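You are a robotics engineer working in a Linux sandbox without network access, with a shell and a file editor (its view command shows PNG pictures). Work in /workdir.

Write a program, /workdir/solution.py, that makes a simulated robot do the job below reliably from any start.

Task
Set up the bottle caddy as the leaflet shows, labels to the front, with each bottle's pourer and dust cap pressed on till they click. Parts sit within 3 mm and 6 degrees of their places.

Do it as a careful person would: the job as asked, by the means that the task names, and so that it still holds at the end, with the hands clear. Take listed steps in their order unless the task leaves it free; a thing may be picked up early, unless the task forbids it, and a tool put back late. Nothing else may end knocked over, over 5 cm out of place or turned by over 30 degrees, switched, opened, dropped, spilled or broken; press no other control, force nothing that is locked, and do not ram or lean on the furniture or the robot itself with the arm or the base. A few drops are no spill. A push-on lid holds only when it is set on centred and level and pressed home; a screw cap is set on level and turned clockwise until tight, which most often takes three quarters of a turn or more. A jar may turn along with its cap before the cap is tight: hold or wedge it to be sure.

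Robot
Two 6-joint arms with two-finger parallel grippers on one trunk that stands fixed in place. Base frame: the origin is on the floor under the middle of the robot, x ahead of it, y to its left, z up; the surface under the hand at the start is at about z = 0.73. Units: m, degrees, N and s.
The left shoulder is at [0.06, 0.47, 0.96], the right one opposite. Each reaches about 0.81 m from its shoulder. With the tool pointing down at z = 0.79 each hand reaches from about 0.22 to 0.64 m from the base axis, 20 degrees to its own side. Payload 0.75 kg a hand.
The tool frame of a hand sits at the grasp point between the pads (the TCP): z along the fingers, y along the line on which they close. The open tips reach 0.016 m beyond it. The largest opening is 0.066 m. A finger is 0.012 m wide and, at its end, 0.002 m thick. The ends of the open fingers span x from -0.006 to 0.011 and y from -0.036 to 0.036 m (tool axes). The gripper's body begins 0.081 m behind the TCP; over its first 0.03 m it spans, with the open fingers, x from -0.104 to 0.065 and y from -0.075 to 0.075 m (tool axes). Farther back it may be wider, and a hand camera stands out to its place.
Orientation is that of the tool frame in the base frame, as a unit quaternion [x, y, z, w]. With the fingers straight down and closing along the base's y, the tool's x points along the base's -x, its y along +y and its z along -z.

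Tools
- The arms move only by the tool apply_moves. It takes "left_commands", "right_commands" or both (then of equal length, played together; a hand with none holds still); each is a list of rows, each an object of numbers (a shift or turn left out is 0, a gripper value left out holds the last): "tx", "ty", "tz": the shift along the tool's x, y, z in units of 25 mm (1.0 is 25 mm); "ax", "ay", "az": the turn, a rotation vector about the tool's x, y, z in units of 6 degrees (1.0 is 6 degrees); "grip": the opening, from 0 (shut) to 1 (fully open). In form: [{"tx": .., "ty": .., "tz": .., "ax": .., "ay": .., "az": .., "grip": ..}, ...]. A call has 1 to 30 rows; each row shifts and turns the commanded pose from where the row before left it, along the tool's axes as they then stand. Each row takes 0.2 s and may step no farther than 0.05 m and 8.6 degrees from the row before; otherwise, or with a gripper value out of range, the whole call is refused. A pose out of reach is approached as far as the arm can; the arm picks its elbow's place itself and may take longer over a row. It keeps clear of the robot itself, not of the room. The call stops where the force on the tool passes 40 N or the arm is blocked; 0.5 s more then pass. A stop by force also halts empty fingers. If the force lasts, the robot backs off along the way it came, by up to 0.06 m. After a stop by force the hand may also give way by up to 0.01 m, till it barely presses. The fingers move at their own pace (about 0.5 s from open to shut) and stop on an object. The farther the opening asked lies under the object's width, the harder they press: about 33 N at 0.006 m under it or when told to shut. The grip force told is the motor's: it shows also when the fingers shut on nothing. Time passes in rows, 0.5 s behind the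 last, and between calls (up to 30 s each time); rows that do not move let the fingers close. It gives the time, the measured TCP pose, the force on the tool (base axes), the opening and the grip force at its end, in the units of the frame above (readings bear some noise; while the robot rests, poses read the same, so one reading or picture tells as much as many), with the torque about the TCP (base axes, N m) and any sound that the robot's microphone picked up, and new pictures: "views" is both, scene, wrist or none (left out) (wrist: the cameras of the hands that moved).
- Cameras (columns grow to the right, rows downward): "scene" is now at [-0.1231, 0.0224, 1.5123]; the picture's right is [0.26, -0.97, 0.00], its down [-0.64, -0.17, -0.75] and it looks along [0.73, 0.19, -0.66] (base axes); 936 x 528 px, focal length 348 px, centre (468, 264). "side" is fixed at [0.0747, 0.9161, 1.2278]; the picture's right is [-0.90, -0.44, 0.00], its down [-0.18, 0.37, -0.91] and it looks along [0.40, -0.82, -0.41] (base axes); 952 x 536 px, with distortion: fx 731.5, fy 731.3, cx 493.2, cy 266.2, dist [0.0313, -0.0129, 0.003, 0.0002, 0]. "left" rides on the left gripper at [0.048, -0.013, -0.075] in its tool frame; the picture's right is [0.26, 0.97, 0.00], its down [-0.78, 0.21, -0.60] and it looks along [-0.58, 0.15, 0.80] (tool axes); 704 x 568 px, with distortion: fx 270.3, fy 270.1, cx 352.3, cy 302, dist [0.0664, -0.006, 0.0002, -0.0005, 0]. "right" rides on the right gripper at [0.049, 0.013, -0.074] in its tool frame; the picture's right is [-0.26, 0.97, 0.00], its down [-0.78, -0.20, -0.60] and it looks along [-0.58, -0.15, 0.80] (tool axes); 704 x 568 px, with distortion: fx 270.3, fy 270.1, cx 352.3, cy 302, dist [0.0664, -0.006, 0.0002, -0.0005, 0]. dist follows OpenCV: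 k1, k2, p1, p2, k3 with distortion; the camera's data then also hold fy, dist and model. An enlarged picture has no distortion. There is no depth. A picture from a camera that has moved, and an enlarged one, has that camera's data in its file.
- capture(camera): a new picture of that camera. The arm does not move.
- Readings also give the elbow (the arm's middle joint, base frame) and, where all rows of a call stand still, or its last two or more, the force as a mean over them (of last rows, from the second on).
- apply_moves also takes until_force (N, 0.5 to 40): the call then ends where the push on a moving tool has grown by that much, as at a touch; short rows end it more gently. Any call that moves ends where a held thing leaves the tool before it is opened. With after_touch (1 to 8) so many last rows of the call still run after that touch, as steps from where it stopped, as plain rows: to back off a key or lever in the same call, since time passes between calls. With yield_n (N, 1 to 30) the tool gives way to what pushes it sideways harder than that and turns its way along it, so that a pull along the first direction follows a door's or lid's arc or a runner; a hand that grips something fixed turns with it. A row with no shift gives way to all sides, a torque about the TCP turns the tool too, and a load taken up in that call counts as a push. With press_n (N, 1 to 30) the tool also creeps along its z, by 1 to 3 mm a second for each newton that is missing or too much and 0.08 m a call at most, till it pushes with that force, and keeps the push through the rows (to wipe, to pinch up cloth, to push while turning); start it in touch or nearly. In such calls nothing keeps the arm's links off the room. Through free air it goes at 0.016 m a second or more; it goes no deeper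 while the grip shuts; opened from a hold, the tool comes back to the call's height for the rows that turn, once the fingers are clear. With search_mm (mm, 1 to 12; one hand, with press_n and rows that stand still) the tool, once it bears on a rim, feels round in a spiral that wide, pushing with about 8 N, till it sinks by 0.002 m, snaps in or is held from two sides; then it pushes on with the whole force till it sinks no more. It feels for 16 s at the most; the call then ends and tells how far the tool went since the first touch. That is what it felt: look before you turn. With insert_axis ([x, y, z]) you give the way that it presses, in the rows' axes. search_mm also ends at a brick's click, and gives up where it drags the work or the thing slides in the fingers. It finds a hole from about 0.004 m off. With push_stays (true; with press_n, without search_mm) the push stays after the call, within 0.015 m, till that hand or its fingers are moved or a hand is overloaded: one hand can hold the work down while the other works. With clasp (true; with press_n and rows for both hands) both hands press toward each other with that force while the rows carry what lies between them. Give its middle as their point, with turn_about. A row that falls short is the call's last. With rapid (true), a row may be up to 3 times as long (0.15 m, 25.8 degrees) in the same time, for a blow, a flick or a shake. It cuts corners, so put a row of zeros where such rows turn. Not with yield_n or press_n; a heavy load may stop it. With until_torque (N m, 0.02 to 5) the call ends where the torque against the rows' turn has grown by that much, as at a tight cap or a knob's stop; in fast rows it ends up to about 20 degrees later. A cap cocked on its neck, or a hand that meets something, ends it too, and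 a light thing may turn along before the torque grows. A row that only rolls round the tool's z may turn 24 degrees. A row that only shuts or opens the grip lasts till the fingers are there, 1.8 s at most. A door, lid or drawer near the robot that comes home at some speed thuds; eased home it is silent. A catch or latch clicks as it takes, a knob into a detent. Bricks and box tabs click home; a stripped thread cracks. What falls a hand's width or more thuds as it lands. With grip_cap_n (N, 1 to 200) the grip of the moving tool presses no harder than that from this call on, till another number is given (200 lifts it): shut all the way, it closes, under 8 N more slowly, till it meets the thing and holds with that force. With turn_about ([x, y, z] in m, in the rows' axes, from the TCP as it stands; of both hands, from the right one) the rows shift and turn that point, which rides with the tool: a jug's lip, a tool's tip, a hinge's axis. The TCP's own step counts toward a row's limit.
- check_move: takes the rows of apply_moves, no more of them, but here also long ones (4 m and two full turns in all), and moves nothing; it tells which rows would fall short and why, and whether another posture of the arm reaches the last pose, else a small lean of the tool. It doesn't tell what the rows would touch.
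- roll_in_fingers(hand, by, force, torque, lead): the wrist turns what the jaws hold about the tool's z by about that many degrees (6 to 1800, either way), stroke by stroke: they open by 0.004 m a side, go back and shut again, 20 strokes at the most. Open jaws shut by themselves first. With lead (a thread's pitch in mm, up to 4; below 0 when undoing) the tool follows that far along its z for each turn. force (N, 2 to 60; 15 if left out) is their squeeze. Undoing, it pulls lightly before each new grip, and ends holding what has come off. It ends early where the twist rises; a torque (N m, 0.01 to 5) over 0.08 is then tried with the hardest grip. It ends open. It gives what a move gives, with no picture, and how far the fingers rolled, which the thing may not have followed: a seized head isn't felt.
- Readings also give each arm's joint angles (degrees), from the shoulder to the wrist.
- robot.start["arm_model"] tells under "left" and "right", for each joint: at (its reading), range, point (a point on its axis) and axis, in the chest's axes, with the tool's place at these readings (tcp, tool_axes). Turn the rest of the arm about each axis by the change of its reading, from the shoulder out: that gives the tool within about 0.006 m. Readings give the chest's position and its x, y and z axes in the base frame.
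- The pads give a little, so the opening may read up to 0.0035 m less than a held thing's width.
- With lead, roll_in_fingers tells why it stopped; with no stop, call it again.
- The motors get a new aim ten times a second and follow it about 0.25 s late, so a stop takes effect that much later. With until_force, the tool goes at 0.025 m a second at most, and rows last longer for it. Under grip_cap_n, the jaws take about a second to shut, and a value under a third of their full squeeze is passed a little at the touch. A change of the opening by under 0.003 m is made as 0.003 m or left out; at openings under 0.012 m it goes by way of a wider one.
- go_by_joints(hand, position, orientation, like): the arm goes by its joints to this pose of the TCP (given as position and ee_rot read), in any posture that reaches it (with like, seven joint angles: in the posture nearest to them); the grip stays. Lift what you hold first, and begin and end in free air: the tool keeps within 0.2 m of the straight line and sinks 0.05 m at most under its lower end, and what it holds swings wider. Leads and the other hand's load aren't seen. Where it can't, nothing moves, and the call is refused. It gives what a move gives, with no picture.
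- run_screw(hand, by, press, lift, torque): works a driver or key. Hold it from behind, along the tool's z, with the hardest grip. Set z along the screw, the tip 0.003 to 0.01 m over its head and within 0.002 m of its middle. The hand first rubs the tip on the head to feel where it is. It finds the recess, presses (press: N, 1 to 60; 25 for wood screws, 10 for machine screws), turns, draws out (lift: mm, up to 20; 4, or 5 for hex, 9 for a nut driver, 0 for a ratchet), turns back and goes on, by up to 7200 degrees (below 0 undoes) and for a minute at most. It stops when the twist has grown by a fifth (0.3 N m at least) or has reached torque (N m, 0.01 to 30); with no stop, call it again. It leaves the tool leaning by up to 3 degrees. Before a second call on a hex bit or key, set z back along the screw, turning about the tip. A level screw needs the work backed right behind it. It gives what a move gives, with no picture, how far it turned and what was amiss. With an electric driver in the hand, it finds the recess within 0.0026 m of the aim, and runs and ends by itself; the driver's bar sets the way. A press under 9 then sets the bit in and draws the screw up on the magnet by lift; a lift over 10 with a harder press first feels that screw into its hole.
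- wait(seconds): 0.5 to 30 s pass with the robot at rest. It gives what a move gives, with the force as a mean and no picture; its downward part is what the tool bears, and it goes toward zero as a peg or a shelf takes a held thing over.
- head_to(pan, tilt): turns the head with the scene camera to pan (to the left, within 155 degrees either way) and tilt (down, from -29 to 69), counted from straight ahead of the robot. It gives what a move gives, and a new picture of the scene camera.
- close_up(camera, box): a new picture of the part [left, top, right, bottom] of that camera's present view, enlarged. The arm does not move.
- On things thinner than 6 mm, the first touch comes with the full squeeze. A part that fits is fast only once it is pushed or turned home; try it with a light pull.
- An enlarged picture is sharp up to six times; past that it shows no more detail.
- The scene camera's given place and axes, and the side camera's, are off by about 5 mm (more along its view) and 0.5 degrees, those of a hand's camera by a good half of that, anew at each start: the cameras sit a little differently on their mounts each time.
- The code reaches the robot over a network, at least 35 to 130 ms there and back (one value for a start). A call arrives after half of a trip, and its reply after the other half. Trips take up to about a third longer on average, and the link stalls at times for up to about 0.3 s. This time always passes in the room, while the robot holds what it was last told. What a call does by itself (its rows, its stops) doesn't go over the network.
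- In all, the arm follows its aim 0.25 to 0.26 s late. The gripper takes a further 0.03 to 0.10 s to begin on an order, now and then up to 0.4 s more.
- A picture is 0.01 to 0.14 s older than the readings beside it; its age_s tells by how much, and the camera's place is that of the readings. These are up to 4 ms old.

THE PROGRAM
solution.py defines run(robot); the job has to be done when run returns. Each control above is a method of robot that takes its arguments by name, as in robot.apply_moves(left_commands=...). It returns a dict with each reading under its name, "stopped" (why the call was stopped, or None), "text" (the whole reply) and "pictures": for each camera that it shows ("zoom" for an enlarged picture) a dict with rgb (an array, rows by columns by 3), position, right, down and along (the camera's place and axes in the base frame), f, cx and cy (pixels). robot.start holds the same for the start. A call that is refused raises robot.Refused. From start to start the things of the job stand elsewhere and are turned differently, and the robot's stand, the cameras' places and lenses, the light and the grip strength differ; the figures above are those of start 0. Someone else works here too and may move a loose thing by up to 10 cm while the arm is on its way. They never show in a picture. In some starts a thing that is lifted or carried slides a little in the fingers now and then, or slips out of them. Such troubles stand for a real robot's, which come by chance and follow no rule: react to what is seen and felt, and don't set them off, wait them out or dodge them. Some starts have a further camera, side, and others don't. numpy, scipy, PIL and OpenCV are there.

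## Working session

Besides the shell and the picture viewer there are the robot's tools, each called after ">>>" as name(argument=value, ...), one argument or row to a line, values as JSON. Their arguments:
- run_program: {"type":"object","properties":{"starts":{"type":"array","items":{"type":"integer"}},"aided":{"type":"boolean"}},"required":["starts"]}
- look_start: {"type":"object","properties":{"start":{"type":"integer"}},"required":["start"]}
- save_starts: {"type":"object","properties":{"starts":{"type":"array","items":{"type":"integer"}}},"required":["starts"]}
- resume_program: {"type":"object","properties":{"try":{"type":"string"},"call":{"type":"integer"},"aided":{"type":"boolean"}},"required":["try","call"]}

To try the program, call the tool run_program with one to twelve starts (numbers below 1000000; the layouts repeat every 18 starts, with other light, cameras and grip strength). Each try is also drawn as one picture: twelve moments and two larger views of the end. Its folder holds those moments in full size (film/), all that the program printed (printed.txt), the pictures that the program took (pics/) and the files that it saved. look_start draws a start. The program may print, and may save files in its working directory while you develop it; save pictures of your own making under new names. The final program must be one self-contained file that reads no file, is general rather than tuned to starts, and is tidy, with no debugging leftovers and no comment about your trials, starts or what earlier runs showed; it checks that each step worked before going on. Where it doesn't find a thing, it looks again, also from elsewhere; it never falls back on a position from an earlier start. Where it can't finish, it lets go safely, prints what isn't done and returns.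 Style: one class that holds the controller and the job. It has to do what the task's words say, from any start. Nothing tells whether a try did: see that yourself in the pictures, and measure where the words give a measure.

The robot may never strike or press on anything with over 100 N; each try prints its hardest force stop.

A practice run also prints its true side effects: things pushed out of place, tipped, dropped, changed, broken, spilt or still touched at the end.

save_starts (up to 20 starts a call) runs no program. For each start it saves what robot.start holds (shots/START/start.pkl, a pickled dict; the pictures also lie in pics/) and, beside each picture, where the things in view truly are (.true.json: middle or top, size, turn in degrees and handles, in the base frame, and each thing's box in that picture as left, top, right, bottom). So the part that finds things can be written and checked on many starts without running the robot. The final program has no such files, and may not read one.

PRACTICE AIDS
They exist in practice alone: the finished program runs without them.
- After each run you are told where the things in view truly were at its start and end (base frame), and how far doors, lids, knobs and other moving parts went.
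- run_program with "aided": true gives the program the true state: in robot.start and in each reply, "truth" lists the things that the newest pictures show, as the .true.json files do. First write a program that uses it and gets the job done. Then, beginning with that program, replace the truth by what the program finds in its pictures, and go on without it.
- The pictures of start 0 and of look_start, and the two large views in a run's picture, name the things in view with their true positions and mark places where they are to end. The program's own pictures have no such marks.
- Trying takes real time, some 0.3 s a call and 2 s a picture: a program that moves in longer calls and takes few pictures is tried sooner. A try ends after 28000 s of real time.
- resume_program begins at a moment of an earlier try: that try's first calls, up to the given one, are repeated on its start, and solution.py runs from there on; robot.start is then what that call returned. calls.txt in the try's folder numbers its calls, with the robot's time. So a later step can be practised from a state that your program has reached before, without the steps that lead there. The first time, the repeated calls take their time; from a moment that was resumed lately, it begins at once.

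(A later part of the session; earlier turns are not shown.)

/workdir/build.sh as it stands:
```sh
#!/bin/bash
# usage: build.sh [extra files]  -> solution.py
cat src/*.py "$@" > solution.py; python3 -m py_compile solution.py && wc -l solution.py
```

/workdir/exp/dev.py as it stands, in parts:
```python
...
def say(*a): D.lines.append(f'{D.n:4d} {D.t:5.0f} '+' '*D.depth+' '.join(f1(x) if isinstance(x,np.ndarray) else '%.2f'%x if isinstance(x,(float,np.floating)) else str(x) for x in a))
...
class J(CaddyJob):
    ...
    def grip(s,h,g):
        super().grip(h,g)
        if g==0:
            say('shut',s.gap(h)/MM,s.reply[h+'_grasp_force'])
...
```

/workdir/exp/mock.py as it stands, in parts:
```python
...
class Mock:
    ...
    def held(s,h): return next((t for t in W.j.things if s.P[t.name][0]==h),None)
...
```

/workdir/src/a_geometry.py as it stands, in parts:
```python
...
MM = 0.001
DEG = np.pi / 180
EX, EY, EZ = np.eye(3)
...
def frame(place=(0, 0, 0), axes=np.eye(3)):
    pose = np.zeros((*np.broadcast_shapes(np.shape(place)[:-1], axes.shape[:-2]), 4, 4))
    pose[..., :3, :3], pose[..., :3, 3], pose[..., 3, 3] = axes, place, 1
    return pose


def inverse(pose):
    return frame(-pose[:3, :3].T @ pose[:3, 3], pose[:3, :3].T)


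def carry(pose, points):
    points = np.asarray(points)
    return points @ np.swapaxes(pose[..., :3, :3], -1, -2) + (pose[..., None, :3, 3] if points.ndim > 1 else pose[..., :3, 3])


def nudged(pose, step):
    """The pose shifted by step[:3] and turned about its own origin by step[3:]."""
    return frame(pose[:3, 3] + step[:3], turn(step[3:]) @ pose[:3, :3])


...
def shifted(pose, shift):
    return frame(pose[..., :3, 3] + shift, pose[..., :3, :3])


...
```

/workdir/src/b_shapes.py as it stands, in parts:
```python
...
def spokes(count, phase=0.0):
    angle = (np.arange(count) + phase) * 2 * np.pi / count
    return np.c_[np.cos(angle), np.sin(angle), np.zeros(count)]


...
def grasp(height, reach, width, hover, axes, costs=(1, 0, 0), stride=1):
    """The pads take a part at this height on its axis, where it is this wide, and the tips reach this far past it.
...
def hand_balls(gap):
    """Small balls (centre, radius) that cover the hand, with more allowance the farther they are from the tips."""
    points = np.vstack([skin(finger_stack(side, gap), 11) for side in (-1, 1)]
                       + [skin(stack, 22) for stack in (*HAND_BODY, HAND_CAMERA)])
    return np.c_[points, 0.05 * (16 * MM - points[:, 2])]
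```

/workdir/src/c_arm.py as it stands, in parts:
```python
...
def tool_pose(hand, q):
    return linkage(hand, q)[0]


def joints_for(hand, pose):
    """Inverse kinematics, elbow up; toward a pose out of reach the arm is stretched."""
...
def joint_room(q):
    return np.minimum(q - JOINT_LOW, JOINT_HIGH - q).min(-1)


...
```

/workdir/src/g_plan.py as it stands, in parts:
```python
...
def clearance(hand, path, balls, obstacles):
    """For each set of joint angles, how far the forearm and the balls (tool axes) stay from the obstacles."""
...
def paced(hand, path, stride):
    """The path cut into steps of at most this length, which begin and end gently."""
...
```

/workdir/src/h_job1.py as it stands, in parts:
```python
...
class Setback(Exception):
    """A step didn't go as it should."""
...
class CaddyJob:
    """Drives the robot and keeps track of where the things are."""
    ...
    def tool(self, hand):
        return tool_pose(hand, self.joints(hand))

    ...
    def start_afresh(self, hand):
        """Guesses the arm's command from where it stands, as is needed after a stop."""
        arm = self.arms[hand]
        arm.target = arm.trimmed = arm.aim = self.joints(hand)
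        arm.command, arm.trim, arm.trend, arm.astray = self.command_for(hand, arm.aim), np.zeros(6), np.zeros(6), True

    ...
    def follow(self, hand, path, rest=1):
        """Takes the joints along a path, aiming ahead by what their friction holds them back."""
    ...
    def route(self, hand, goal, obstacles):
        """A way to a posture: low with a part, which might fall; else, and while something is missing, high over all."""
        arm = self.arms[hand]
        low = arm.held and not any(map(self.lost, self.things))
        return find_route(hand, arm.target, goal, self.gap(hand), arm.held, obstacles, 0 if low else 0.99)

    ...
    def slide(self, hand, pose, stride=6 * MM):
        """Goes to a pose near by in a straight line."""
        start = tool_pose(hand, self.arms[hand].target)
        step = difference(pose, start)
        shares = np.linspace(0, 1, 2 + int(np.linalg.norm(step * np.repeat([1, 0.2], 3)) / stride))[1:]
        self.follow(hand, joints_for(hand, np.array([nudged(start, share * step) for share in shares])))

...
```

```bash
cd /workdir && cat > exp/drop.py <<'E'

DROP=Record(rng=np.random.default_rng(),left=2,rate=.25,bottles=1,brate=.45)
def spill(s,h,why):
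    arm=s.arms[h]; say('** DROP',arm.held.thing.name,why,(s.tool(h)@arm.held.pose)[:3,3]/MM)
    for g in(arm.held.grasp.width+(24 if arm.held.shape.kind=='bottle' else 8)*MM,): CaddyJob.grip(s,h,g)
    s.slide(h,shifted(tool_pose(h,arm.target),20*MM*EZ)); CaddyJob.grip(s,h,0)
    s.start_afresh(h); raise Setback('dropped')
_travel=CaddyJob.travel
def travel(s,h,goal,ob):
    arm=s.arms[h]; R=DROP.rng
    if arm.held and sys._getframe(1).f_code.co_name=='bring' and abs(arm.target-goal).max()>8*DEG and not arm.held.thing.setbacks:
        if arm.held.shape.kind=='bottle':
            if DROP.bottles and arm.held.grasp is arm.held.shape.grasps[0] and R.random()<DROP.brate:
                T=tool_pose(h,arm.target); c=frame(carry(T@arm.held.pose,55*MM*EZ))
                for _ in range(60):
                    P=nudged(c,np.r_[0,0,0,spokes(1,R.random())[0]*R.uniform(26,36)*DEG])@inverse(c)@T; q=joints_for(h,P)
                    if joint_room(q)>0 and abs(q-arm.target).max()<60*DEG and clearance(h,[q],hand_balls(.05),ob)[0]>10*MM:
                        DROP.bottles-=1; s.slide(h,P); spill(s,h,'tilted')
        elif DROP.left and R.random()<DROP.rate:
            DROP.left-=1
            if R.random()<.7: spill(s,h,'at lift')
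            path=paced(h,s.route(h,goal,ob),.02); k=R.integers(1,len(path)); arm.trim=np.zeros(6); s.follow(h,path[:k],rest=0); spill(s,h,f'{k}/{len(path)}')
    return _travel(s,h,goal,ob)
CaddyJob.travel=travel
E
./build.sh exp/dev.py exp/drop.py; cat src/f_find.py
```

```text
2054 solution.py


# ---------------------------------------------------------------- finding things

TABLE = 0.73
LEVELS = np.array([0, 8, 10, 24, 36]) * MM
CELL = 4 * MM
AREA = np.stack(np.meshgrid(np.arange(0.19, 0.92, CELL), np.arange(-0.56, 0.66, CELL), [TABLE], indexing="ij"), -1)[:, :, 0]


def resting(shape, spot, axes):
    """The pose in which the shape, turned so, rests with its middle over the spot."""
    lowest = (axes[..., 2, :] @ shape.corners.T).min(-1, keepdims=True)
    return frame(spot - axes @ shape.middle * (1, 1, 0) - lowest * EZ, axes)


def stances(shape):
    """The turns in which a thing may have been put down."""
    def around(count, span):
        return about(EZ, np.arange(count) * span * DEG / count)

    return {"leaflet": around(16, 48) @ about(EZ, -114 * DEG), "caddy": around(45, 180), "holder": around(30, 180),
            "cap": np.vstack([about(EY, [0, np.pi]), around(8, 360) @ about(EY, np.pi / 2)])}.get(shape.kind, around(1, 0))


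def unexplained(view, solids):
    """A mask of the pixels that show neither the robot nor one of the solids."""
    mask = np.ones(view.rgb.shape[:2], np.uint8)
    for part in view.screens + solids:
        points = ((part.corners[:, None] + part.corners[::2]) / 2).reshape(-1, 3)
        points = np.vstack([part.corners, points])
        points = points[(points - view.pose[:3, 3]) @ view.pose[:3, 2] > 5 * MM]
        if len(points) > 2:
            cv2.fillConvexPoly(mask, cv2.convexHull(project(view, points).round().astype(np.int32)), 0)
    return cv2.erode(mask, np.ones((5, 5)), borderValue=0)


def tint_image(view, colour):
    return likeness(cv2.blur(view.rgb, (3, 3)) / view.white.astype(np.float32), colour)


def colour_maps(views, solids):
    """Gives a function of colour and level (in cells over the table): a map of how well the views agree on it."""
    masks = [unexplained(view, solids) for view in views]

    @functools.cache
    def image(index, colour):
        return (255 * tint_image(views[index], colour)).astype(np.uint8)

    @functools.cache
    def colour_map(colour, level):
        total, count = np.zeros((2, *AREA.shape[:2]), np.float32)
        for index, view in enumerate(views):
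            pixels = project(view, AREA + level * CELL * EZ)
            weight = sample(masks[index], pixels) * (1 if view.camera in SIDES else 2)
            total, count = total + weight * (sample(image(index, colour), pixels) / 255), count + weight
        return np.float32([total / (count + 0.3), count / (count + 0.3)])

    return colour_map


def support(shape, pose, colour_map):
    """A map of how well the shape's marks fit when it is put, from this pose near the origin, on each cell."""
    sums = {1: 0, -1: 0}
    for (*cell, level), (colour, sign) in zip(np.rint(carry(pose, shape.marks[:, :3]) / CELL).astype(int), shape.marks[:, 3:]):
        sums[sign] += np.roll(colour_map(int(colour), level), np.negative(cell), (1, 2)) / (shape.marks[:, 4] == sign).sum()
    return sums[1][0] / np.maximum(sums[1][1], 0.6) - 0.8 * sums[-1][0] / np.maximum(sums[-1][1], 0.5)


def peaks(heights, count, least, apart):
    """The highest cells of a map that lie well apart."""
    for _ in range(count):
        cell = np.unravel_index(heights.argmax(), heights.shape)
        if heights[cell] >= least:
            yield cell
        heights = heights * (np.linalg.norm(AREA - AREA[cell], axis=2) > apart)


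def guesses(shape, colour_map, floors):
    """Lists of poses to try, one for each place that has the shape's colours; floors are (height, mask of cells)."""
    turns = stances(shape)[:1 if shape.kind == "cap" else None]
    for height, mask in floors:
        maps = np.array([support(shape, resting(shape, height * EZ, axes), colour_map) for axes in turns])
        for cell in peaks(cv2.blur(maps.max(0), (3, 3)) * mask, 8 if shape.kind == "bottle" else 4, 0.15, 23 * MM):
            poses = resting(shape, AREA[cell] + height * EZ, stances(shape))
            yield poses if shape.kind == "cap" else look_alikes(shape, poses[maps[:, *cell].argmax()])


def distance_to(solids, points):
    """How far the points are outside the solids, roughly; negative inside."""
    return functools.reduce(np.minimum, ((points @ part.planes[:, :3].T + part.planes[:, 3]).max(-1) for part in solids),
                            np.ones(points.shape[:-1]))


def look_alikes(shape, pose):
    """The pose, and those about the same middle that are easily taken for it."""
    lying = abs(pose[2, 2]) < 0.8
    axis = unit(EZ - lying * pose[2, 2] * pose[:3, 2])
    yaws = (0, 180) if lying or shape.kind == "caddy" else (0, 30, 60) if shape.turns == 4 else (0,)
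    return [frame(carry(pose, shape.middle), about(axis, yaw * DEG) @ pose[:3, :3]) @ frame(-shape.middle) for yaw in yaws]


def fallen_doubt(shape, pose, shift_mm):
    """The doubt about a thing that may lean any way."""
    to_origin = lever(-pose[:3, :3] @ shape.middle)
    return to_origin @ spread(shift_mm, min(1.5 * shift_mm * MM / shape.middle[2] / DEG, 15)) @ to_origin.T


def resting_doubt(shape, pose, shift_mm, height_mm=0.6):
    """The doubt about a thing that may have been pushed this far along what it stands or lies on."""
    if 0.003 < abs(pose[2, 2]) < 0.9999:
        return fallen_doubt(shape, pose, shift_mm)
    length = np.linalg.norm(((shape.corners - shape.middle) @ pose[:3, :3].T)[:, :2], axis=1).max()
    to_origin = lever(-pose[:3, :3] @ shape.middle)
    return to_origin @ spread((shift_mm, shift_mm, height_mm), (0.01, 0.01, min(shift_mm * MM / length / DEG, 15))) @ to_origin.T


def best_fit(views, shape, poses, shift_mm, screens, least=1.0, sight=0.3):
    """The best of the fits that begin at these poses, upright ones preferred; None if none has this much merit."""
    fits = [fit(views, shape, pose, resting_doubt(shape, pose, shift_mm), screens) for pose in poses]
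    return max((found for found in fits if found and found.merit > least and found.sight > sight),
               key=lambda found: found.match + 0.05 * found.pose[2, 2], default=None)


def changed(view, earlier, solids):
    """How clearly each pixel differs from an earlier picture of the same view (0 to 1); one half where the solids are."""
    now, then = (np.log(cv2.GaussianBlur(each.rgb.astype(np.float32), (0, 0), 1.5) + 10) for each in (view, earlier))
    change = ramp(abs(now - then - np.median(now - then, axis=(0, 1))).max(2), 0.12, 0.35)
    return np.where(unexplained(view, solids), change, np.float32(0.5))


def agreement(images, points, screens):
    """For a block of points, the mean of those images (each with its view) that show them."""
    rows = points.reshape(len(points), -1, 3)
    seen = np.array([in_sight(view, rows, screens) for view, _ in images])
    values = [sample(image, project(view, rows)) for view, image in images]
    return (((seen * values).sum(0) + 0.03) / (seen.sum(0) + 0.1)).reshape(points.shape[:-1])


def tint_images(views, shape):
    return [(view, np.max([tint_image(view, colour) for colour in shape.colours], axis=0)) for view in views]


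def changed_spots(shape, changes, solids):
    """The places where something of the shape's colours and size has turned up, other than the solids."""
    half, (views, masks) = shape.middle[2], zip(*changes)
    news = [(view, tint * mask * unexplained(view, solids)) for (view, tint), mask in zip(tint_images(views, shape), masks)]
    cells = (agreement(news, AREA + 0.6 * half * EZ, []) > 0.36).astype(np.float32)
    width = np.ptp(shape.core.corners, axis=0).mean()
    return [AREA[cell] for cell in peaks(cv2.GaussianBlur(cells, (0, 0), 0.5 * width / CELL), 3, 0.07, 30 * MM + 1.5 * width)]


def scorer(shape, spot, views, changes, screens):
    """Gives a function of poses near the spot: how well the shape's core has its colours there and covers what has changed."""
    block = spot + CELL * np.moveaxis(np.mgrid[-36:37, -36:37, :int(2 * shape.middle[2] / CELL) + 10], 0, -1)
    values = np.pad(agreement(tint_images(views, shape), block, screens) + 0.6 * agreement(changes, block, screens), 1)
    low, high = shape.core.corners.min(0), shape.core.corners.max(0)
    cloud = np.random.default_rng(0).uniform(low - 9 * MM, high + 9 * MM, (2000, 3))
    inside = distance_to([shape.core], cloud) < 0

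    def mean(points, poses):
        cells = (np.rint((carry(poses, point) - block[0, 0, 0]) / CELL).astype(int).clip((-1, -1, 0)) + 1 for point in points)
        return sum(values.flat[np.ravel_multi_index(cell.T, values.shape, mode="clip")] for cell in cells) / len(points)

    return lambda poses: mean(cloud[inside][:60], poses) - 0.7 * mean(cloud[~inside][:80], poses)


def tumbles(shape, spot, supports, score):
    """The best of many poses near the spot, leaning any way on the table or on the supports, no two alike."""
    chance, count, length = np.random.default_rng(0), 80000, 2 * shape.middle[2]
    leaning = np.arccos(chance.uniform(-0.55 if shape.kind in ("bottle", "pourer") else -1, 1, (3, count)))
    tilts = np.choose(chance.integers(6, size=count), [0, np.pi / 2, np.pi / 2, *leaning])
    rolls = np.choose(chance.integers(4, size=count), [0, 0, np.pi / 4, chance.uniform(0, np.pi, count)])
    axes = about(EZ, chance.uniform(0, 2 * np.pi, count)) @ about(EY, tilts) @ about(EZ, rolls)
    spots = spot + chance.normal(size=(count, 3)) * chance.choice((14, 40), (count, 1)) * (MM, MM, 0)
    spots[:, 2] += chance.choice(LEVELS, count) * (distance_to(supports, spots + 5 * MM * EZ) < 15 * MM)
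    kept = np.argsort(-score(resting(shape, spots, axes)))[:count // 50].repeat(30)
    poses = resting(shape, spots[kept] + chance.normal(size=(len(kept), 3)) * (4 * MM, 4 * MM, 0),
                    about(EZ, chance.normal(0, 8 * DEG, len(kept))) @ axes[kept])
    scores, ends = score(poses), carry(poses, [0 * EZ, length * EZ])
    for _ in range(30):
        best = scores.argmax()
        yield poses[best]
        scores[np.linalg.norm(ends - ends[best], axis=2).max(1) < 7 * MM + 0.15 * length] = -np.inf


def settled(shape, pose, supports):
    """The nearest pose in which the shape stands or lies squarely on the table or on the supports."""
    ways, middle = np.vstack([EZ, -EZ, spokes(8)]) @ pose[:3, :3].T, carry(pose, shape.middle)
    axes = Rotation.align_vectors([EZ], [ways[ways[:, 2].argmax()]])[0].as_matrix() @ pose[:3, :3]
    spot = np.r_[middle[:2], TABLE]
    poses = resting(shape, spot + np.outer(LEVELS, EZ) * (distance_to(supports, spot + 5 * MM * EZ) < 15 * MM), axes)
    return poses[abs(carry(poses, shape.middle)[:, 2] - middle[2]).argmin()]


def fallen_pose(shape, spot, views, changes, supports, screens):
    """The pose near the spot, in whatever stance, that suits the views best; None if they show too little."""
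    score, core = scorer(shape, spot, views, changes, screens), frame(shape.core.corners.mean(0))
    turned = frame(axes=about(EX, [[0], [np.pi]]) @ about(EZ, np.arange(3 if shape.turns else 1) * 30 * DEG)).reshape(-1, 4, 4)
    poses, fits = tumbles(shape, spot, supports, score), []
    for _ in range(3):
        fits += filter(None, (fit(views, shape, pose, fallen_doubt(shape, pose, 6), screens) for pose in poses))
        fits = sorted(fits, key=lambda found: -found.match - 0.5 * score(found.pose))[:3]
        poses = [found.pose @ core @ each @ inverse(core) for found in fits for each in turned]
    if not fits:
        return None
    square = best_fit(views, shape, [settled(shape, fits[0].pose, supports)], 3, screens)
    return square.pose if square and square.match > fits[0].match - 0.08 else fits[0].pose


def read_label(views, pose, screens):
    """The colour of a bottle's label, and its pose turned to where that is; else None, and turned to where it may be."""
    poses, colours = pose @ frame(axes=about(EZ, np.arange(0, 360, 5) * DEG)), (GREEN, RED, YELLOW)
    band, paper = (carry(poses, label_marks(*heights)) for heights in ((68, 77), (44, 60)))
    total, weights = np.zeros((len(colours), len(poses))), np.zeros(len(poses))
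    for view in views:
        seen = [in_sight(view, points.reshape(-1, 3), screens).reshape(len(poses), -1) for points in (band, paper)]
        facing = -(unit(view.pose[:3, 3] - band.mean(1)) * poses[:, :3, 1]).sum(1)
        weight = ramp(facing, 0.15, 0.5) * ramp(np.minimum(seen[0].mean(1), seen[1].mean(1)), 0.2, 1)
        if weight.any():
            *tinted, plain = ((colour_at(view, colour, project(view, points)) * shown).sum(1) / (shown.sum(1) + 0.1)
                              for colour, points, shown in [*((colour, band, seen[0]) for colour in colours), (PAPER, paper, seen[1])])
            total, weights = total + weight * plain * tinted, weights + weight
    clarity = total / (weights + 0.15)
    row, column = np.unravel_index((np.roll(clarity, 2, 1) + clarity + np.roll(clarity, -2, 1)).argmax(), clarity.shape)
    if clarity[row].max() > 0.45:
        return colours[row], poses[column]
    chance = clarity.max(0) - 0.15 * ramp(weights, 0, 1) - 0.01 * poses[:, 0, 1]
    chance[0] += 0.03
    return None, poses[18 * chance[::18].argmax()]
```

>>> run_program(
  starts=[160,161,162,163,164,165,166,167],
  aided=true,
)

```text
start 160: the program ran to its end; ended at 1573 s after 834 calls; force stops 0; side effects: none; picture: runs/021_start160/film.png
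truly, at the start (base frame, m): bottle caddy middle [0.535, 0.023, 0.748], turned -89.0 degrees; square vermouth bottle middle [0.568, 0.377, 0.794], turned -24.0 degrees; square red bitter bottle middle [0.409, 0.211, 0.794], turned 41.0 degrees; square pimento dram bottle middle [0.482, 0.224, 0.794], turned -89.0 degrees; large thimble measure middle [0.414, 0.036, 0.75], turned -157.0 degrees; small thimble measure middle [0.559, 0.23, 0.745], turned 66.0 degrees; green pourer middle [0.533, -0.187, 0.774], turned -94.0 degrees; green dust cap middle [0.67, -0.214, 0.742], turned -69.0 degrees; red pourer middle [0.593, -0.191, 0.774], turned -94.0 degrees; red dust cap middle [0.41, -0.238, 0.737], turned -96.0 degrees; yellow pourer middle [0.474, -0.183, 0.774], turned -94.0 degrees; yellow dust cap middle [0.405, -0.177, 0.742], turned -67.0 degrees; pourer holder middle [0.533, -0.187, 0.742], turned -94.0 degrees
truly, at the end (base frame, m): bottle caddy middle [0.535, 0.023, 0.748], turned -89.0 degrees; square vermouth bottle middle [0.533, 0.128, 0.804], turned -89.0 degrees; square red bitter bottle middle [0.535, 0.059, 0.804], turned -88.0 degrees; square pimento dram bottle middle [0.536, -0.013, 0.804], turned -89.0 degrees; large thimble measure middle [0.554, -0.073, 0.774], turned -156.0 degrees; small thimble measure middle [0.523, -0.114, 0.769], turned 32.0 degrees; green pourer middle [0.533, 0.128, 0.884], turned -42.0 degrees; green dust cap middle [0.533, 0.128, 0.916], turned 15.0 degrees; red pourer middle [0.535, 0.059, 0.884], turned -121.0 degrees; red dust cap middle [0.535, 0.059, 0.916], turned -165.0 degrees; yellow pourer middle [0.536, -0.013, 0.884], turned -53.0 degrees; yellow dust cap middle [0.536, -0.013, 0.916], turned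 7.0 degrees; green mailer left inner wall middle [0.255, -0.673, 0.731], turned to 0.0 degrees (shut 90.0, open 0.0); green mailer left wall top middle [0.255, -0.703, 0.731], turned to 0.0 degrees (shut 90.0, open 0.0); cherry pick middle [0.395, 0.589, 0.753], turned -90.0 degrees; green mailer left outer wall middle [0.255, -0.734, 0.731], turned to -0.0 degrees (shut 90.0, open 0.0)
truly, parts that move: green mailer left inner wall turns from 90 (shut) to 0 (open) degrees: 0 at the start, 0 to 0 on the way, 0 at the end; green mailer left wall top turns from 90 (shut) to 0 (open) degrees: 0 at the start, 0 to 0 on the way, 0 at the end; green mailer left outer wall turns from 90 (shut) to 0 (open) degrees: -0 at the start, -0 to -0 on the way, -0 at the end; green mailer left front ear turns from 90 (shut) to 0 (open) degrees: -0 at the start, -0 to -0 on the way, -0 at the end; green mailer left back ear turns from 90 (shut) to 0 (open) degrees: 0 at the start, 0 to 0 on the way, 0 at the end; green mailer left lid wing turns from 90 (shut) to 0 (open) degrees: 0 at the start, 0 to 0 on the way, 0 at the end
Trying again: dropped.
Trying again: dropped.
Trying again: dropped.
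Trying again: the green cap isn't where it was.
The caddy is set up.
calls 834 sim 1573.0 real 1447 cpu 233

start 161: the program ran to its end; ended at 3645 s after 1464 calls; force stops 0; side effects: none; picture: runs/021_start161/film.png
truly, at the start (base frame, m): bottle caddy middle [0.562, -0.04, 0.748], turned -90.0 degrees; square vermouth bottle middle [0.573, 0.261, 0.794], turned -89.0 degrees; square red bitter bottle middle [0.379, 0.172, 0.794], turned -89.0 degrees; square pimento dram bottle middle [0.579, 0.16, 0.794], turned -91.0 degrees; large thimble measure middle [0.499, 0.19, 0.75], turned 117.0 degrees; small thimble measure middle [0.355, -0.122, 0.745], turned -116.0 degrees; green pourer middle [0.388, -0.263, 0.774], turned -78.0 degrees; green dust cap middle [0.56, -0.227, 0.742], turned -118.0 degrees; red pourer middle [0.447, -0.251, 0.774], turned -78.0 degrees; red dust cap middle [0.583, -0.339, 0.742], turned -68.0 degrees; yellow pourer middle [0.33, -0.275, 0.774], turned -78.0 degrees; yellow dust cap middle [0.549, -0.386, 0.737], turned 8.0 degrees; pourer holder middle [0.388, -0.263, 0.742], turned -78.0 degrees
truly, at the end (base frame, m): bottle caddy middle [0.562, -0.04, 0.748], turned -90.0 degrees; square vermouth bottle middle [0.56, 0.065, 0.804], turned -90.0 degrees; square red bitter bottle middle [0.561, -0.006, 0.804], turned -90.0 degrees; square pimento dram bottle middle [0.561, -0.076, 0.804], turned -90.0 degrees; large thimble measure middle [0.579, -0.135, 0.774], turned 6.0 degrees; small thimble measure middle [0.547, -0.177, 0.769], turned -133.0 degrees; green pourer middle [0.56, 0.065, 0.884], turned -73.0 degrees; green dust cap middle [0.56, 0.065, 0.916], turned -140.0 degrees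; red pourer middle [0.561, -0.006, 0.884], turned 17.0 degrees; red dust cap middle [0.561, -0.006, 0.916], turned -102.0 degrees; yellow pourer middle [0.561, -0.076, 0.884], turned 142.0 degrees; yellow dust cap middle [0.561, -0.076, 0.916], turned -87.0 degrees; cherry pick middle [0.395, 0.489, 0.753], turned -90.0 degrees; green mailer left inner wall middle [0.255, -0.773, 0.731], turned to 0.0 degrees (shut 90.0, open 0.0); garnish rest middle [0.395, 0.465, 0.743], turned -90.0 degrees; green mailer left wall top middle [0.255, -0.803, 0.731], turned to 0.0 degrees (shut 90.0, open 0.0)
truly, parts that move: green mailer left inner wall turns from 90 (shut) to 0 (open) degrees: 0 at the start, 0 to 0 on the way, 0 at the end; green mailer left wall top turns from 90 (shut) to 0 (open) degrees: 0 at the start, 0 to 0 on the way, 0 at the end; green mailer left outer wall turns from 90 (shut) to 0 (open) degrees: -0 at the start, -0 to -0 on the way, -0 at the end; green mailer left front ear turns from 90 (shut) to 0 (open) degrees: -0 at the start, -0 to -0 on the way, -0 at the end
Trying again: dropped.
Trying again: no grip brings the green bottle to its place.
Trying again: no grip brings the green bottle to its place.
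Trying again: no grip brings the green bottle to its place.
Trying again: no grip brings the green bottle to its place.
Trying again: no grip brings the green bottle to its place.
Trying again: the green bottle isn't where it was.
Trying again: dropped.
The caddy is set up.
calls 1464 sim 3644.3 real 3075 cpu 898

start 162: the program ran to its end; ended at 1763 s after 903 calls; force stops 0; side effects: none; picture: runs/021_start162/film.png
truly, at the start (base frame, m): bottle caddy middle [0.448, 0.142, 0.748], turned 60.0 degrees; square vermouth bottle middle [0.602, 0.471, 0.794], turned -88.0 degrees; square red bitter bottle middle [0.444, 0.417, 0.794], turned -142.0 degrees; square pimento dram bottle middle [0.557, 0.353, 0.794], turned -61.0 degrees; large thimble measure middle [0.349, 0.409, 0.75], turned 94.0 degrees; small thimble measure middle [0.613, 0.151, 0.745], turned -15.0 degrees; green pourer middle [0.544, -0.088, 0.774], turned -94.0 degrees; green dust cap middle [0.644, -0.192, 0.742], turned -79.0 degrees; red pourer middle [0.604, -0.092, 0.774], turned -94.0 degrees; red dust cap middle [0.405, -0.064, 0.737], turned 116.0 degrees; yellow pourer middle [0.484, -0.084, 0.774], turned -94.0 degrees; yellow dust cap middle [0.422, -0.188, 0.742], turned -112.0 degrees; pourer holder middle [0.544, -0.088, 0.742], turned -94.0 degrees
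truly, at the end (base frame, m): bottle caddy middle [0.448, 0.142, 0.748], turned 60.0 degrees; square vermouth bottle middle [0.395, 0.051, 0.804], turned 60.0 degrees; square red bitter bottle middle [0.429, 0.111, 0.804], turned 60.0 degrees; square pimento dram bottle middle [0.467, 0.171, 0.804], turned 60.0 degrees; large thimble measure middle [0.483, 0.232, 0.774], turned 163.0 degrees; small thimble measure middle [0.531, 0.251, 0.769], turned -59.0 degrees; green pourer middle [0.395, 0.051, 0.884], turned -64.0 degrees; green dust cap middle [0.395, 0.051, 0.916], turned -53.0 degrees; red pourer middle [0.429, 0.111, 0.884], turned 95.0 degrees; red dust cap middle [0.429, 0.111, 0.916], turned -139.0 degrees; yellow pourer middle [0.467, 0.171, 0.884], turned 15.0 degrees; yellow dust cap middle [0.467, 0.171, 0.916], turned -77.0 degrees; green mailer left wall top middle [0.255, -0.603, 0.731], turned to 0.0 degrees (shut 90.0, open 0.0); green mailer left inner wall middle [0.255, -0.573, 0.731], turned to 0.0 degrees (shut 90.0, open 0.0); green mailer left outer wall middle [0.255, -0.634, 0.731], turned to -0.0 degrees (shut 90.0, open 0.0); green mailer left front ear middle [0.17, -0.639, 0.731], turned to -0.0 degrees (shut 90.0, open 0.0)
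truly, parts that move: green mailer left wall top turns from 90 (shut) to 0 (open) degrees: 0 at the start, 0 to 0 on the way, 0 at the end; green mailer left inner wall turns from 90 (shut) to 0 (open) degrees: 0 at the start, 0 to 0 on the way, 0 at the end; green mailer left outer wall turns from 90 (shut) to 0 (open) degrees: -0 at the start, -0 to -0 on the way, -0 at the end; green mailer left back ear turns from 90 (shut) to 0 (open) degrees: 0 at the start, 0 to 0 on the way, 0 at the end; green mailer left front ear turns from 90 (shut) to 0 (open) degrees: -0 at the start, -0 to -0 on the way, -0 at the end; green mailer left lid wing turns from 90 (shut) to 0 (open) degrees: 0 at the start, 0 to 0 on the way, 0 at the end
Trying again: dropped.
Trying again: the red bottle can't be brought there as it is held.
Trying again: the left arm stopped: stopped in row 8 (left hand): the held thing left the tool; the commanded pose is now the measured one.
Trying again: dropped.
Trying again: dropped.
The caddy is set up.
calls 903 sim 1762.8 real 1603 cpu 261

start 163: the program ran to its end; ended at 1643 s after 872 calls; force stops 0; side effects: none; picture: runs/021_start163/film.png
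truly, at the start (base frame, m): bottle caddy middle [0.521, 0.017, 0.748], turned -60.0 degrees; square vermouth bottle middle [0.65, 0.317, 0.794], turned -90.0 degrees; square red bitter bottle middle [0.429, 0.23, 0.794], turned -112.0 degrees; square pimento dram bottle middle [0.564, 0.28, 0.794], turned -71.0 degrees; large thimble measure middle [0.274, 0.051, 0.75], turned 93.0 degrees; small thimble measure middle [0.497, 0.359, 0.745], turned -121.0 degrees; green pourer middle [0.494, -0.194, 0.774], turned -89.0 degrees; green dust cap middle [0.63, -0.22, 0.742], turned -113.0 degrees; red pourer middle [0.554, -0.193, 0.774], turned -89.0 degrees; red dust cap middle [0.348, -0.252, 0.742], turned -117.0 degrees; yellow pourer middle [0.434, -0.195, 0.774], turned -89.0 degrees; yellow dust cap middle [0.584, -0.3, 0.742], turned -117.0 degrees; pourer holder middle [0.494, -0.194, 0.742], turned -89.0 degrees
truly, at the end (base frame, m): bottle caddy middle [0.521, 0.017, 0.748], turned -60.0 degrees; square vermouth bottle middle [0.468, 0.109, 0.804], turned -60.0 degrees; square red bitter bottle middle [0.504, 0.047, 0.804], turned -61.0 degrees; square pimento dram bottle middle [0.538, -0.015, 0.804], turned -60.0 degrees; large thimble measure middle [0.583, -0.057, 0.774], turned 36.0 degrees; small thimble measure middle [0.574, -0.11, 0.769], turned -176.0 degrees; green pourer middle [0.468, 0.109, 0.884], turned 152.0 degrees; green dust cap middle [0.468, 0.109, 0.916], turned -66.0 degrees; red pourer middle [0.504, 0.047, 0.884], turned -105.0 degrees; red dust cap middle [0.504, 0.047, 0.916], turned 138.0 degrees; yellow pourer middle [0.538, -0.015, 0.884], turned 180.0 degrees; yellow dust cap middle [0.538, -0.015, 0.916], turned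 -45.0 degrees; green mailer left inner wall middle [0.255, -0.673, 0.731], turned to 0.0 degrees (shut 90.0, open 0.0); green mailer left wall top middle [0.255, -0.703, 0.731], turned to 0.0 degrees (shut 90.0, open 0.0); cherry pick middle [0.395, 0.589, 0.753], turned -90.0 degrees; green mailer left outer wall middle [0.255, -0.734, 0.731], turned to -0.0 degrees (shut 90.0, open 0.0)
truly, parts that move: green mailer left inner wall turns from 90 (shut) to 0 (open) degrees: 0 at the start, 0 to 0 on the way, 0 at the end; green mailer left wall top turns from 90 (shut) to 0 (open) degrees: 0 at the start, 0 to 0 on the way, 0 at the end; green mailer left outer wall turns from 90 (shut) to 0 (open) degrees: -0 at the start, -0 to -0 on the way, -0 at the end; green mailer left front ear turns from 90 (shut) to 0 (open) degrees: -0 at the start, -0 to -0 on the way, -0 at the end
Trying again: dropped.
Trying again: the fingers missed the yellow bottle.
Trying again: dropped.
Trying again: the green cap isn't where it was.
Trying again: dropped.
The caddy is set up.
calls 872 sim 1642.0 real 1505 cpu 229

start 164: the program ran to its end; ended at 1760 s after 937 calls; force stops 0; side effects: none; picture: runs/021_start164/film.png
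truly, at the start (base frame, m): bottle caddy middle [0.549, -0.055, 0.748], turned -68.0 degrees; square vermouth bottle middle [0.587, 0.252, 0.794], turned -117.0 degrees; square red bitter bottle middle [0.486, 0.176, 0.794], turned 99.0 degrees; square pimento dram bottle middle [0.565, 0.169, 0.794], turned -118.0 degrees; large thimble measure middle [0.656, 0.255, 0.75], turned -115.0 degrees; small thimble measure middle [0.289, 0.092, 0.745], turned -111.0 degrees; green pourer middle [0.53, -0.275, 0.774], turned -93.0 degrees; green dust cap middle [0.731, -0.325, 0.742], turned -70.0 degrees; red pourer middle [0.59, -0.278, 0.774], turned -93.0 degrees; red dust cap middle [0.429, -0.362, 0.737], turned -92.0 degrees; yellow pourer middle [0.47, -0.272, 0.774], turned -93.0 degrees; yellow dust cap middle [0.498, -0.341, 0.742], turned -96.0 degrees; pourer holder middle [0.53, -0.275, 0.742], turned -93.0 degrees
truly, at the end (base frame, m): bottle caddy middle [0.549, -0.055, 0.748], turned -68.0 degrees; square vermouth bottle middle [0.51, 0.043, 0.804], turned -67.0 degrees; square red bitter bottle middle [0.535, -0.023, 0.804], turned -68.0 degrees; square pimento dram bottle middle [0.563, -0.087, 0.804], turned -67.0 degrees; large thimble measure middle [0.6, -0.137, 0.774], turned -9.0 degrees; small thimble measure middle [0.586, -0.188, 0.769], turned -165.0 degrees; green pourer middle [0.51, 0.043, 0.884], turned -11.0 degrees; green dust cap middle [0.51, 0.043, 0.916], turned -54.0 degrees; red pourer middle [0.535, -0.023, 0.884], turned -115.0 degrees; red dust cap middle [0.535, -0.023, 0.916], turned -78.0 degrees; yellow pourer middle [0.563, -0.087, 0.884], turned -39.0 degrees; yellow dust cap middle [0.563, -0.087, 0.916],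 turned -130.0 degrees; green mailer left inner wall middle [0.305, -0.773, 0.731], turned to 0.0 degrees (shut 90.0, open 0.0); cherry pick middle [0.445, 0.489, 0.753], turned -90.0 degrees; green mailer left wall top middle [0.305, -0.803, 0.731], turned to 0.0 degrees (shut 90.0, open 0.0); garnish rest middle [0.445, 0.465, 0.743], turned -90.0 degrees
truly, parts that move: green mailer left inner wall turns from 90 (shut) to 0 (open) degrees: 0 at the start, 0 to 0 on the way, 0 at the end; green mailer left wall top turns from 90 (shut) to 0 (open) degrees: 0 at the start, 0 to 0 on the way, 0 at the end; green mailer left front ear turns from 90 (shut) to 0 (open) degrees: -0 at the start, -0 to -0 on the way, -0 at the end; green mailer left outer wall turns from 90 (shut) to 0 (open) degrees: -0 at the start, -0 to -0 on the way, -0 at the end
Trying again: dropped.
Trying again: the right arm stopped: stopped in row 12 (right hand): the held thing left the tool; the commanded pose is now the measured one.
Trying again: dropped.
Trying again: dropped.
The caddy is set up.
calls 937 sim 1760.0 real 1586 cpu 251

start 165: the program ran to its end; ended at 1380 s after 754 calls; force stops 0; side effects: none; picture: runs/021_start165/film.png
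truly, at the start (base frame, m): bottle caddy middle [0.513, 0.041, 0.748], turned -94.0 degrees; square vermouth bottle middle [0.51, 0.391, 0.794], turned -129.0 degrees; square red bitter bottle middle [0.489, 0.292, 0.794], turned -96.0 degrees; square pimento dram bottle middle [0.58, 0.308, 0.794], turned -111.0 degrees; large thimble measure middle [0.339, 0.146, 0.75], turned 175.0 degrees; small thimble measure middle [0.391, -0.05, 0.745], turned -131.0 degrees; green pourer middle [0.483, -0.166, 0.774], turned -88.0 degrees; green dust cap middle [0.63, -0.219, 0.737], turned -169.0 degrees; red pourer middle [0.543, -0.164, 0.774], turned -88.0 degrees; red dust cap middle [0.354, -0.213, 0.742], turned -107.0 degrees; yellow pourer middle [0.423, -0.168, 0.774], turned -88.0 degrees; yellow dust cap middle [0.47, -0.251, 0.737], turned 106.0 degrees; pourer holder middle [0.483, -0.166, 0.742], turned -88.0 degrees; kumquat middle [0.395, 0.52, 0.751], turned -90.0 degrees; leaflet middle [0.739, 0.041, 0.863], turned -83.0 degrees
truly, at the end (base frame, m): bottle caddy middle [0.513, 0.041, 0.748], turned -94.0 degrees; square vermouth bottle middle [0.52, 0.147, 0.804], turned -94.0 degrees; square red bitter bottle middle [0.515, 0.076, 0.804], turned -93.0 degrees; square pimento dram bottle middle [0.511, 0.007, 0.804], turned -94.0 degrees; large thimble measure middle [0.523, -0.054, 0.774], turned -180.0 degrees; small thimble measure middle [0.488, -0.095, 0.769], turned -135.0 degrees; green pourer middle [0.52, 0.147, 0.884], turned -44.0 degrees; green dust cap middle [0.52, 0.147, 0.916], turned -152.0 degrees; red pourer middle [0.515, 0.076, 0.884], turned 167.0 degrees; red dust cap middle [0.515, 0.076, 0.916], turned -19.0 degrees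; yellow pourer middle [0.511, 0.007, 0.884], turned 52.0 degrees; yellow dust cap middle [0.511, 0.007, 0.916], turned -86.0 degrees; green mailer left inner wall middle [0.255, -0.673, 0.731], turned to 0.0 degrees (shut 90.0, open 0.0); green mailer left wall top middle [0.255, -0.703, 0.731], turned to 0.0 degrees (shut 90.0, open 0.0); cherry pick middle [0.395, 0.589, 0.753], turned -90.0 degrees; green mailer left outer wall middle [0.255, -0.734, 0.731], turned to -0.0 degrees (shut 90.0, open 0.0)
truly, parts that move: green mailer left inner wall turns from 90 (shut) to 0 (open) degrees: 0 at the start, 0 to 0 on the way, 0 at the end; green mailer left wall top turns from 90 (shut) to 0 (open) degrees: 0 at the start, 0 to 0 on the way, 0 at the end; green mailer left outer wall turns from 90 (shut) to 0 (open) degrees: -0 at the start, -0 to -0 on the way, -0 at the end; green mailer left front ear turns from 90 (shut) to 0 (open) degrees: -0 at the start, -0 to -0 on the way, -0 at the end
Trying again: dropped.
Trying again: dropped.
Trying again: dropped.
The caddy is set up.
calls 754 sim 1379.3 real 1302 cpu 196

start 166: the program ran to its end; ended at 1507 s after 859 calls; force stops 0; side effects: none; picture: runs/021_start166/film.png
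truly, at the start (base frame, m): bottle caddy middle [0.509, 0.159, 0.748], turned -92.0 degrees; square vermouth bottle middle [0.577, 0.484, 0.794], turned -124.0 degrees; square red bitter bottle middle [0.351, 0.352, 0.794], turned 143.0 degrees; square pimento dram bottle middle [0.459, 0.428, 0.794], turned -18.0 degrees; large thimble measure middle [0.61, 0.086, 0.75], turned 39.0 degrees; small thimble measure middle [0.624, 0.287, 0.745], turned -93.0 degrees; green pourer middle [0.497, -0.073, 0.774], turned -82.0 degrees; green dust cap middle [0.56, -0.158, 0.737], turned 163.0 degrees; red pourer middle [0.557, -0.065, 0.774], turned -82.0 degrees; red dust cap middle [0.505, -0.213, 0.742], turned -116.0 degrees; yellow pourer middle [0.438, -0.082, 0.774], turned -82.0 degrees; yellow dust cap middle [0.631, -0.091, 0.742], turned -114.0 degrees; pourer holder middle [0.497, -0.073, 0.742], turned -82.0 degrees
truly, at the end (base frame, m): bottle caddy middle [0.509, 0.159, 0.748], turned -92.0 degrees; square vermouth bottle middle [0.513, 0.265, 0.804], turned -91.0 degrees; square red bitter bottle middle [0.511, 0.194, 0.804], turned -92.0 degrees; square pimento dram bottle middle [0.509, 0.125, 0.804], turned -92.0 degrees; large thimble measure middle [0.648, 0.178, 0.748], turned 28.0 degrees; small thimble measure middle [0.489, 0.023, 0.769], turned -120.0 degrees; green pourer middle [0.513, 0.265, 0.884], turned -18.0 degrees; green dust cap middle [0.513, 0.265, 0.916], turned 75.0 degrees; red pourer middle [0.511, 0.194, 0.884], turned -12.0 degrees; red dust cap middle [0.511, 0.194, 0.916], turned -22.0 degrees; yellow pourer middle [0.509, 0.125, 0.884], turned -32.0 degrees; yellow dust cap middle [0.509, 0.125, 0.916], turned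 -104.0 degrees; green mailer left inner wall middle [0.255, -0.573, 0.731], turned to 0.0 degrees (shut 90.0, open 0.0); green mailer left wall top middle [0.255, -0.603, 0.731], turned to 0.0 degrees (shut 90.0, open 0.0); green mailer left outer wall middle [0.255, -0.634, 0.731], turned to -0.0 degrees (shut 90.0, open 0.0); green mailer left front ear middle [0.17, -0.639, 0.731], turned to -0.0 degrees (shut 90.0, open 0.0)
truly, parts that move: green mailer left wall top turns from 90 (shut) to 0 (open) degrees: 0 at the start, 0 to 0 on the way, 0 at the end; green mailer left inner wall turns from 90 (shut) to 0 (open) degrees: 0 at the start, 0 to 0 on the way, 0 at the end; green mailer left outer wall turns from 90 (shut) to 0 (open) degrees: -0 at the start, -0 to -0 on the way, -0 at the end; green mailer left back ear turns from 90 (shut) to 0 (open) degrees: 0 at the start, 0 to 0 on the way, 0 at the end; green mailer left front ear turns from 90 (shut) to 0 (open) degrees: -0 at the start, -0 to -0 on the way, -0 at the end; green mailer left lid wing turns from 90 (shut) to 0 (open) degrees: 0 at the start, 0 to 0 on the way, 0 at the end
Trying again: dropped.
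Trying again: dropped.
Trying again: the red cap isn't where it was.
Trying again: the large measure needs another grip.
Trying again: no grip brings the large measure to its place.
Trying again: no grip brings the large measure to its place.
Trying again: no grip brings the large measure to its place.
Trying again: no grip brings the large measure to its place.
Trying again: no grip brings the large measure to its place.
Trying again: no grip brings the large measure to its place.
Trying again: no grip brings the large measure to its place.
Not done: large measure.
calls 859 sim 1494.8 real 1350 cpu 189

start 167: the program ran to its end; ended at 2152 s after 1011 calls; force stops 0; side effects: none; picture: runs/021_start167/film.png
truly, at the start (base frame, m): bottle caddy middle [0.474, 0.031, 0.748], turned -87.0 degrees; square vermouth bottle middle [0.517, 0.391, 0.794], turned 115.0 degrees; square red bitter bottle middle [0.429, 0.237, 0.794], turned 104.0 degrees; square pimento dram bottle middle [0.545, 0.248, 0.794], turned -125.0 degrees; large thimble measure middle [0.429, 0.319, 0.75], turned 34.0 degrees; small thimble measure middle [0.584, 0.016, 0.745], turned 37.0 degrees; green pourer middle [0.492, -0.198, 0.774], turned -82.0 degrees; green dust cap middle [0.683, -0.255, 0.742], turned -118.0 degrees; red pourer middle [0.552, -0.189, 0.774], turned -82.0 degrees; red dust cap middle [0.384, -0.129, 0.742], turned -83.0 degrees; yellow pourer middle [0.433, -0.206, 0.774], turned -82.0 degrees; yellow dust cap middle [0.633, -0.271, 0.742], turned -98.0 degrees; pourer holder middle [0.492, -0.198, 0.742], turned -82.0 degrees; kumquat middle [0.395, 0.52, 0.751], turned -90.0 degrees
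truly, at the end (base frame, m): bottle caddy middle [0.474, 0.031, 0.748], turned -87.0 degrees; square vermouth bottle middle [0.469, 0.136, 0.804], turned -87.0 degrees; square red bitter bottle middle [0.472, 0.066, 0.804], turned -88.0 degrees; square pimento dram bottle middle [0.476, -0.004, 0.804], turned -87.0 degrees; large thimble measure middle [0.496, -0.063, 0.774], turned -75.0 degrees; small thimble measure middle [0.466, -0.106, 0.769], turned -29.0 degrees; green pourer middle [0.469, 0.136, 0.884], turned -124.0 degrees; green dust cap middle [0.469, 0.136, 0.916], turned -59.0 degrees; red pourer middle [0.472, 0.066, 0.884], turned -134.0 degrees; red dust cap middle [0.472, 0.066, 0.916], turned -67.0 degrees; yellow pourer middle [0.476, -0.004, 0.884], turned -19.0 degrees; yellow dust cap middle [0.476, -0.004, 0.916], turned -82.0 degrees; green mailer left inner wall middle [0.255, -0.673, 0.731], turned to 0.0 degrees (shut 90.0, open 0.0); green mailer left wall top middle [0.255, -0.703, 0.731], turned to 0.0 degrees (shut 90.0, open 0.0); cherry pick middle [0.395, 0.589, 0.753], turned -90.0 degrees; kumquat middle [0.395, 0.52, 0.751], turned -90.0 degrees
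truly, parts that move: green mailer left inner wall turns from 90 (shut) to 0 (open) degrees: 0 at the start, 0 to 0 on the way, 0 at the end; green mailer left wall top turns from 90 (shut) to 0 (open) degrees: 0 at the start, 0 to 0 on the way, 0 at the end; green mailer left outer wall turns from 90 (shut) to 0 (open) degrees: -0 at the start, -0 to -0 on the way, -0 at the end; green mailer left front ear turns from 90 (shut) to 0 (open) degrees: -0 at the start, -0 to -0 on the way, -0 at the end
Trying again: dropped.
Trying again: the green bottle isn't found.
Trying again: the green bottle isn't where it was.
Trying again: dropped.
Trying again: dropped.
The caddy is set up.
calls 1011 sim 2151.4 real 1863 cpu 373
```

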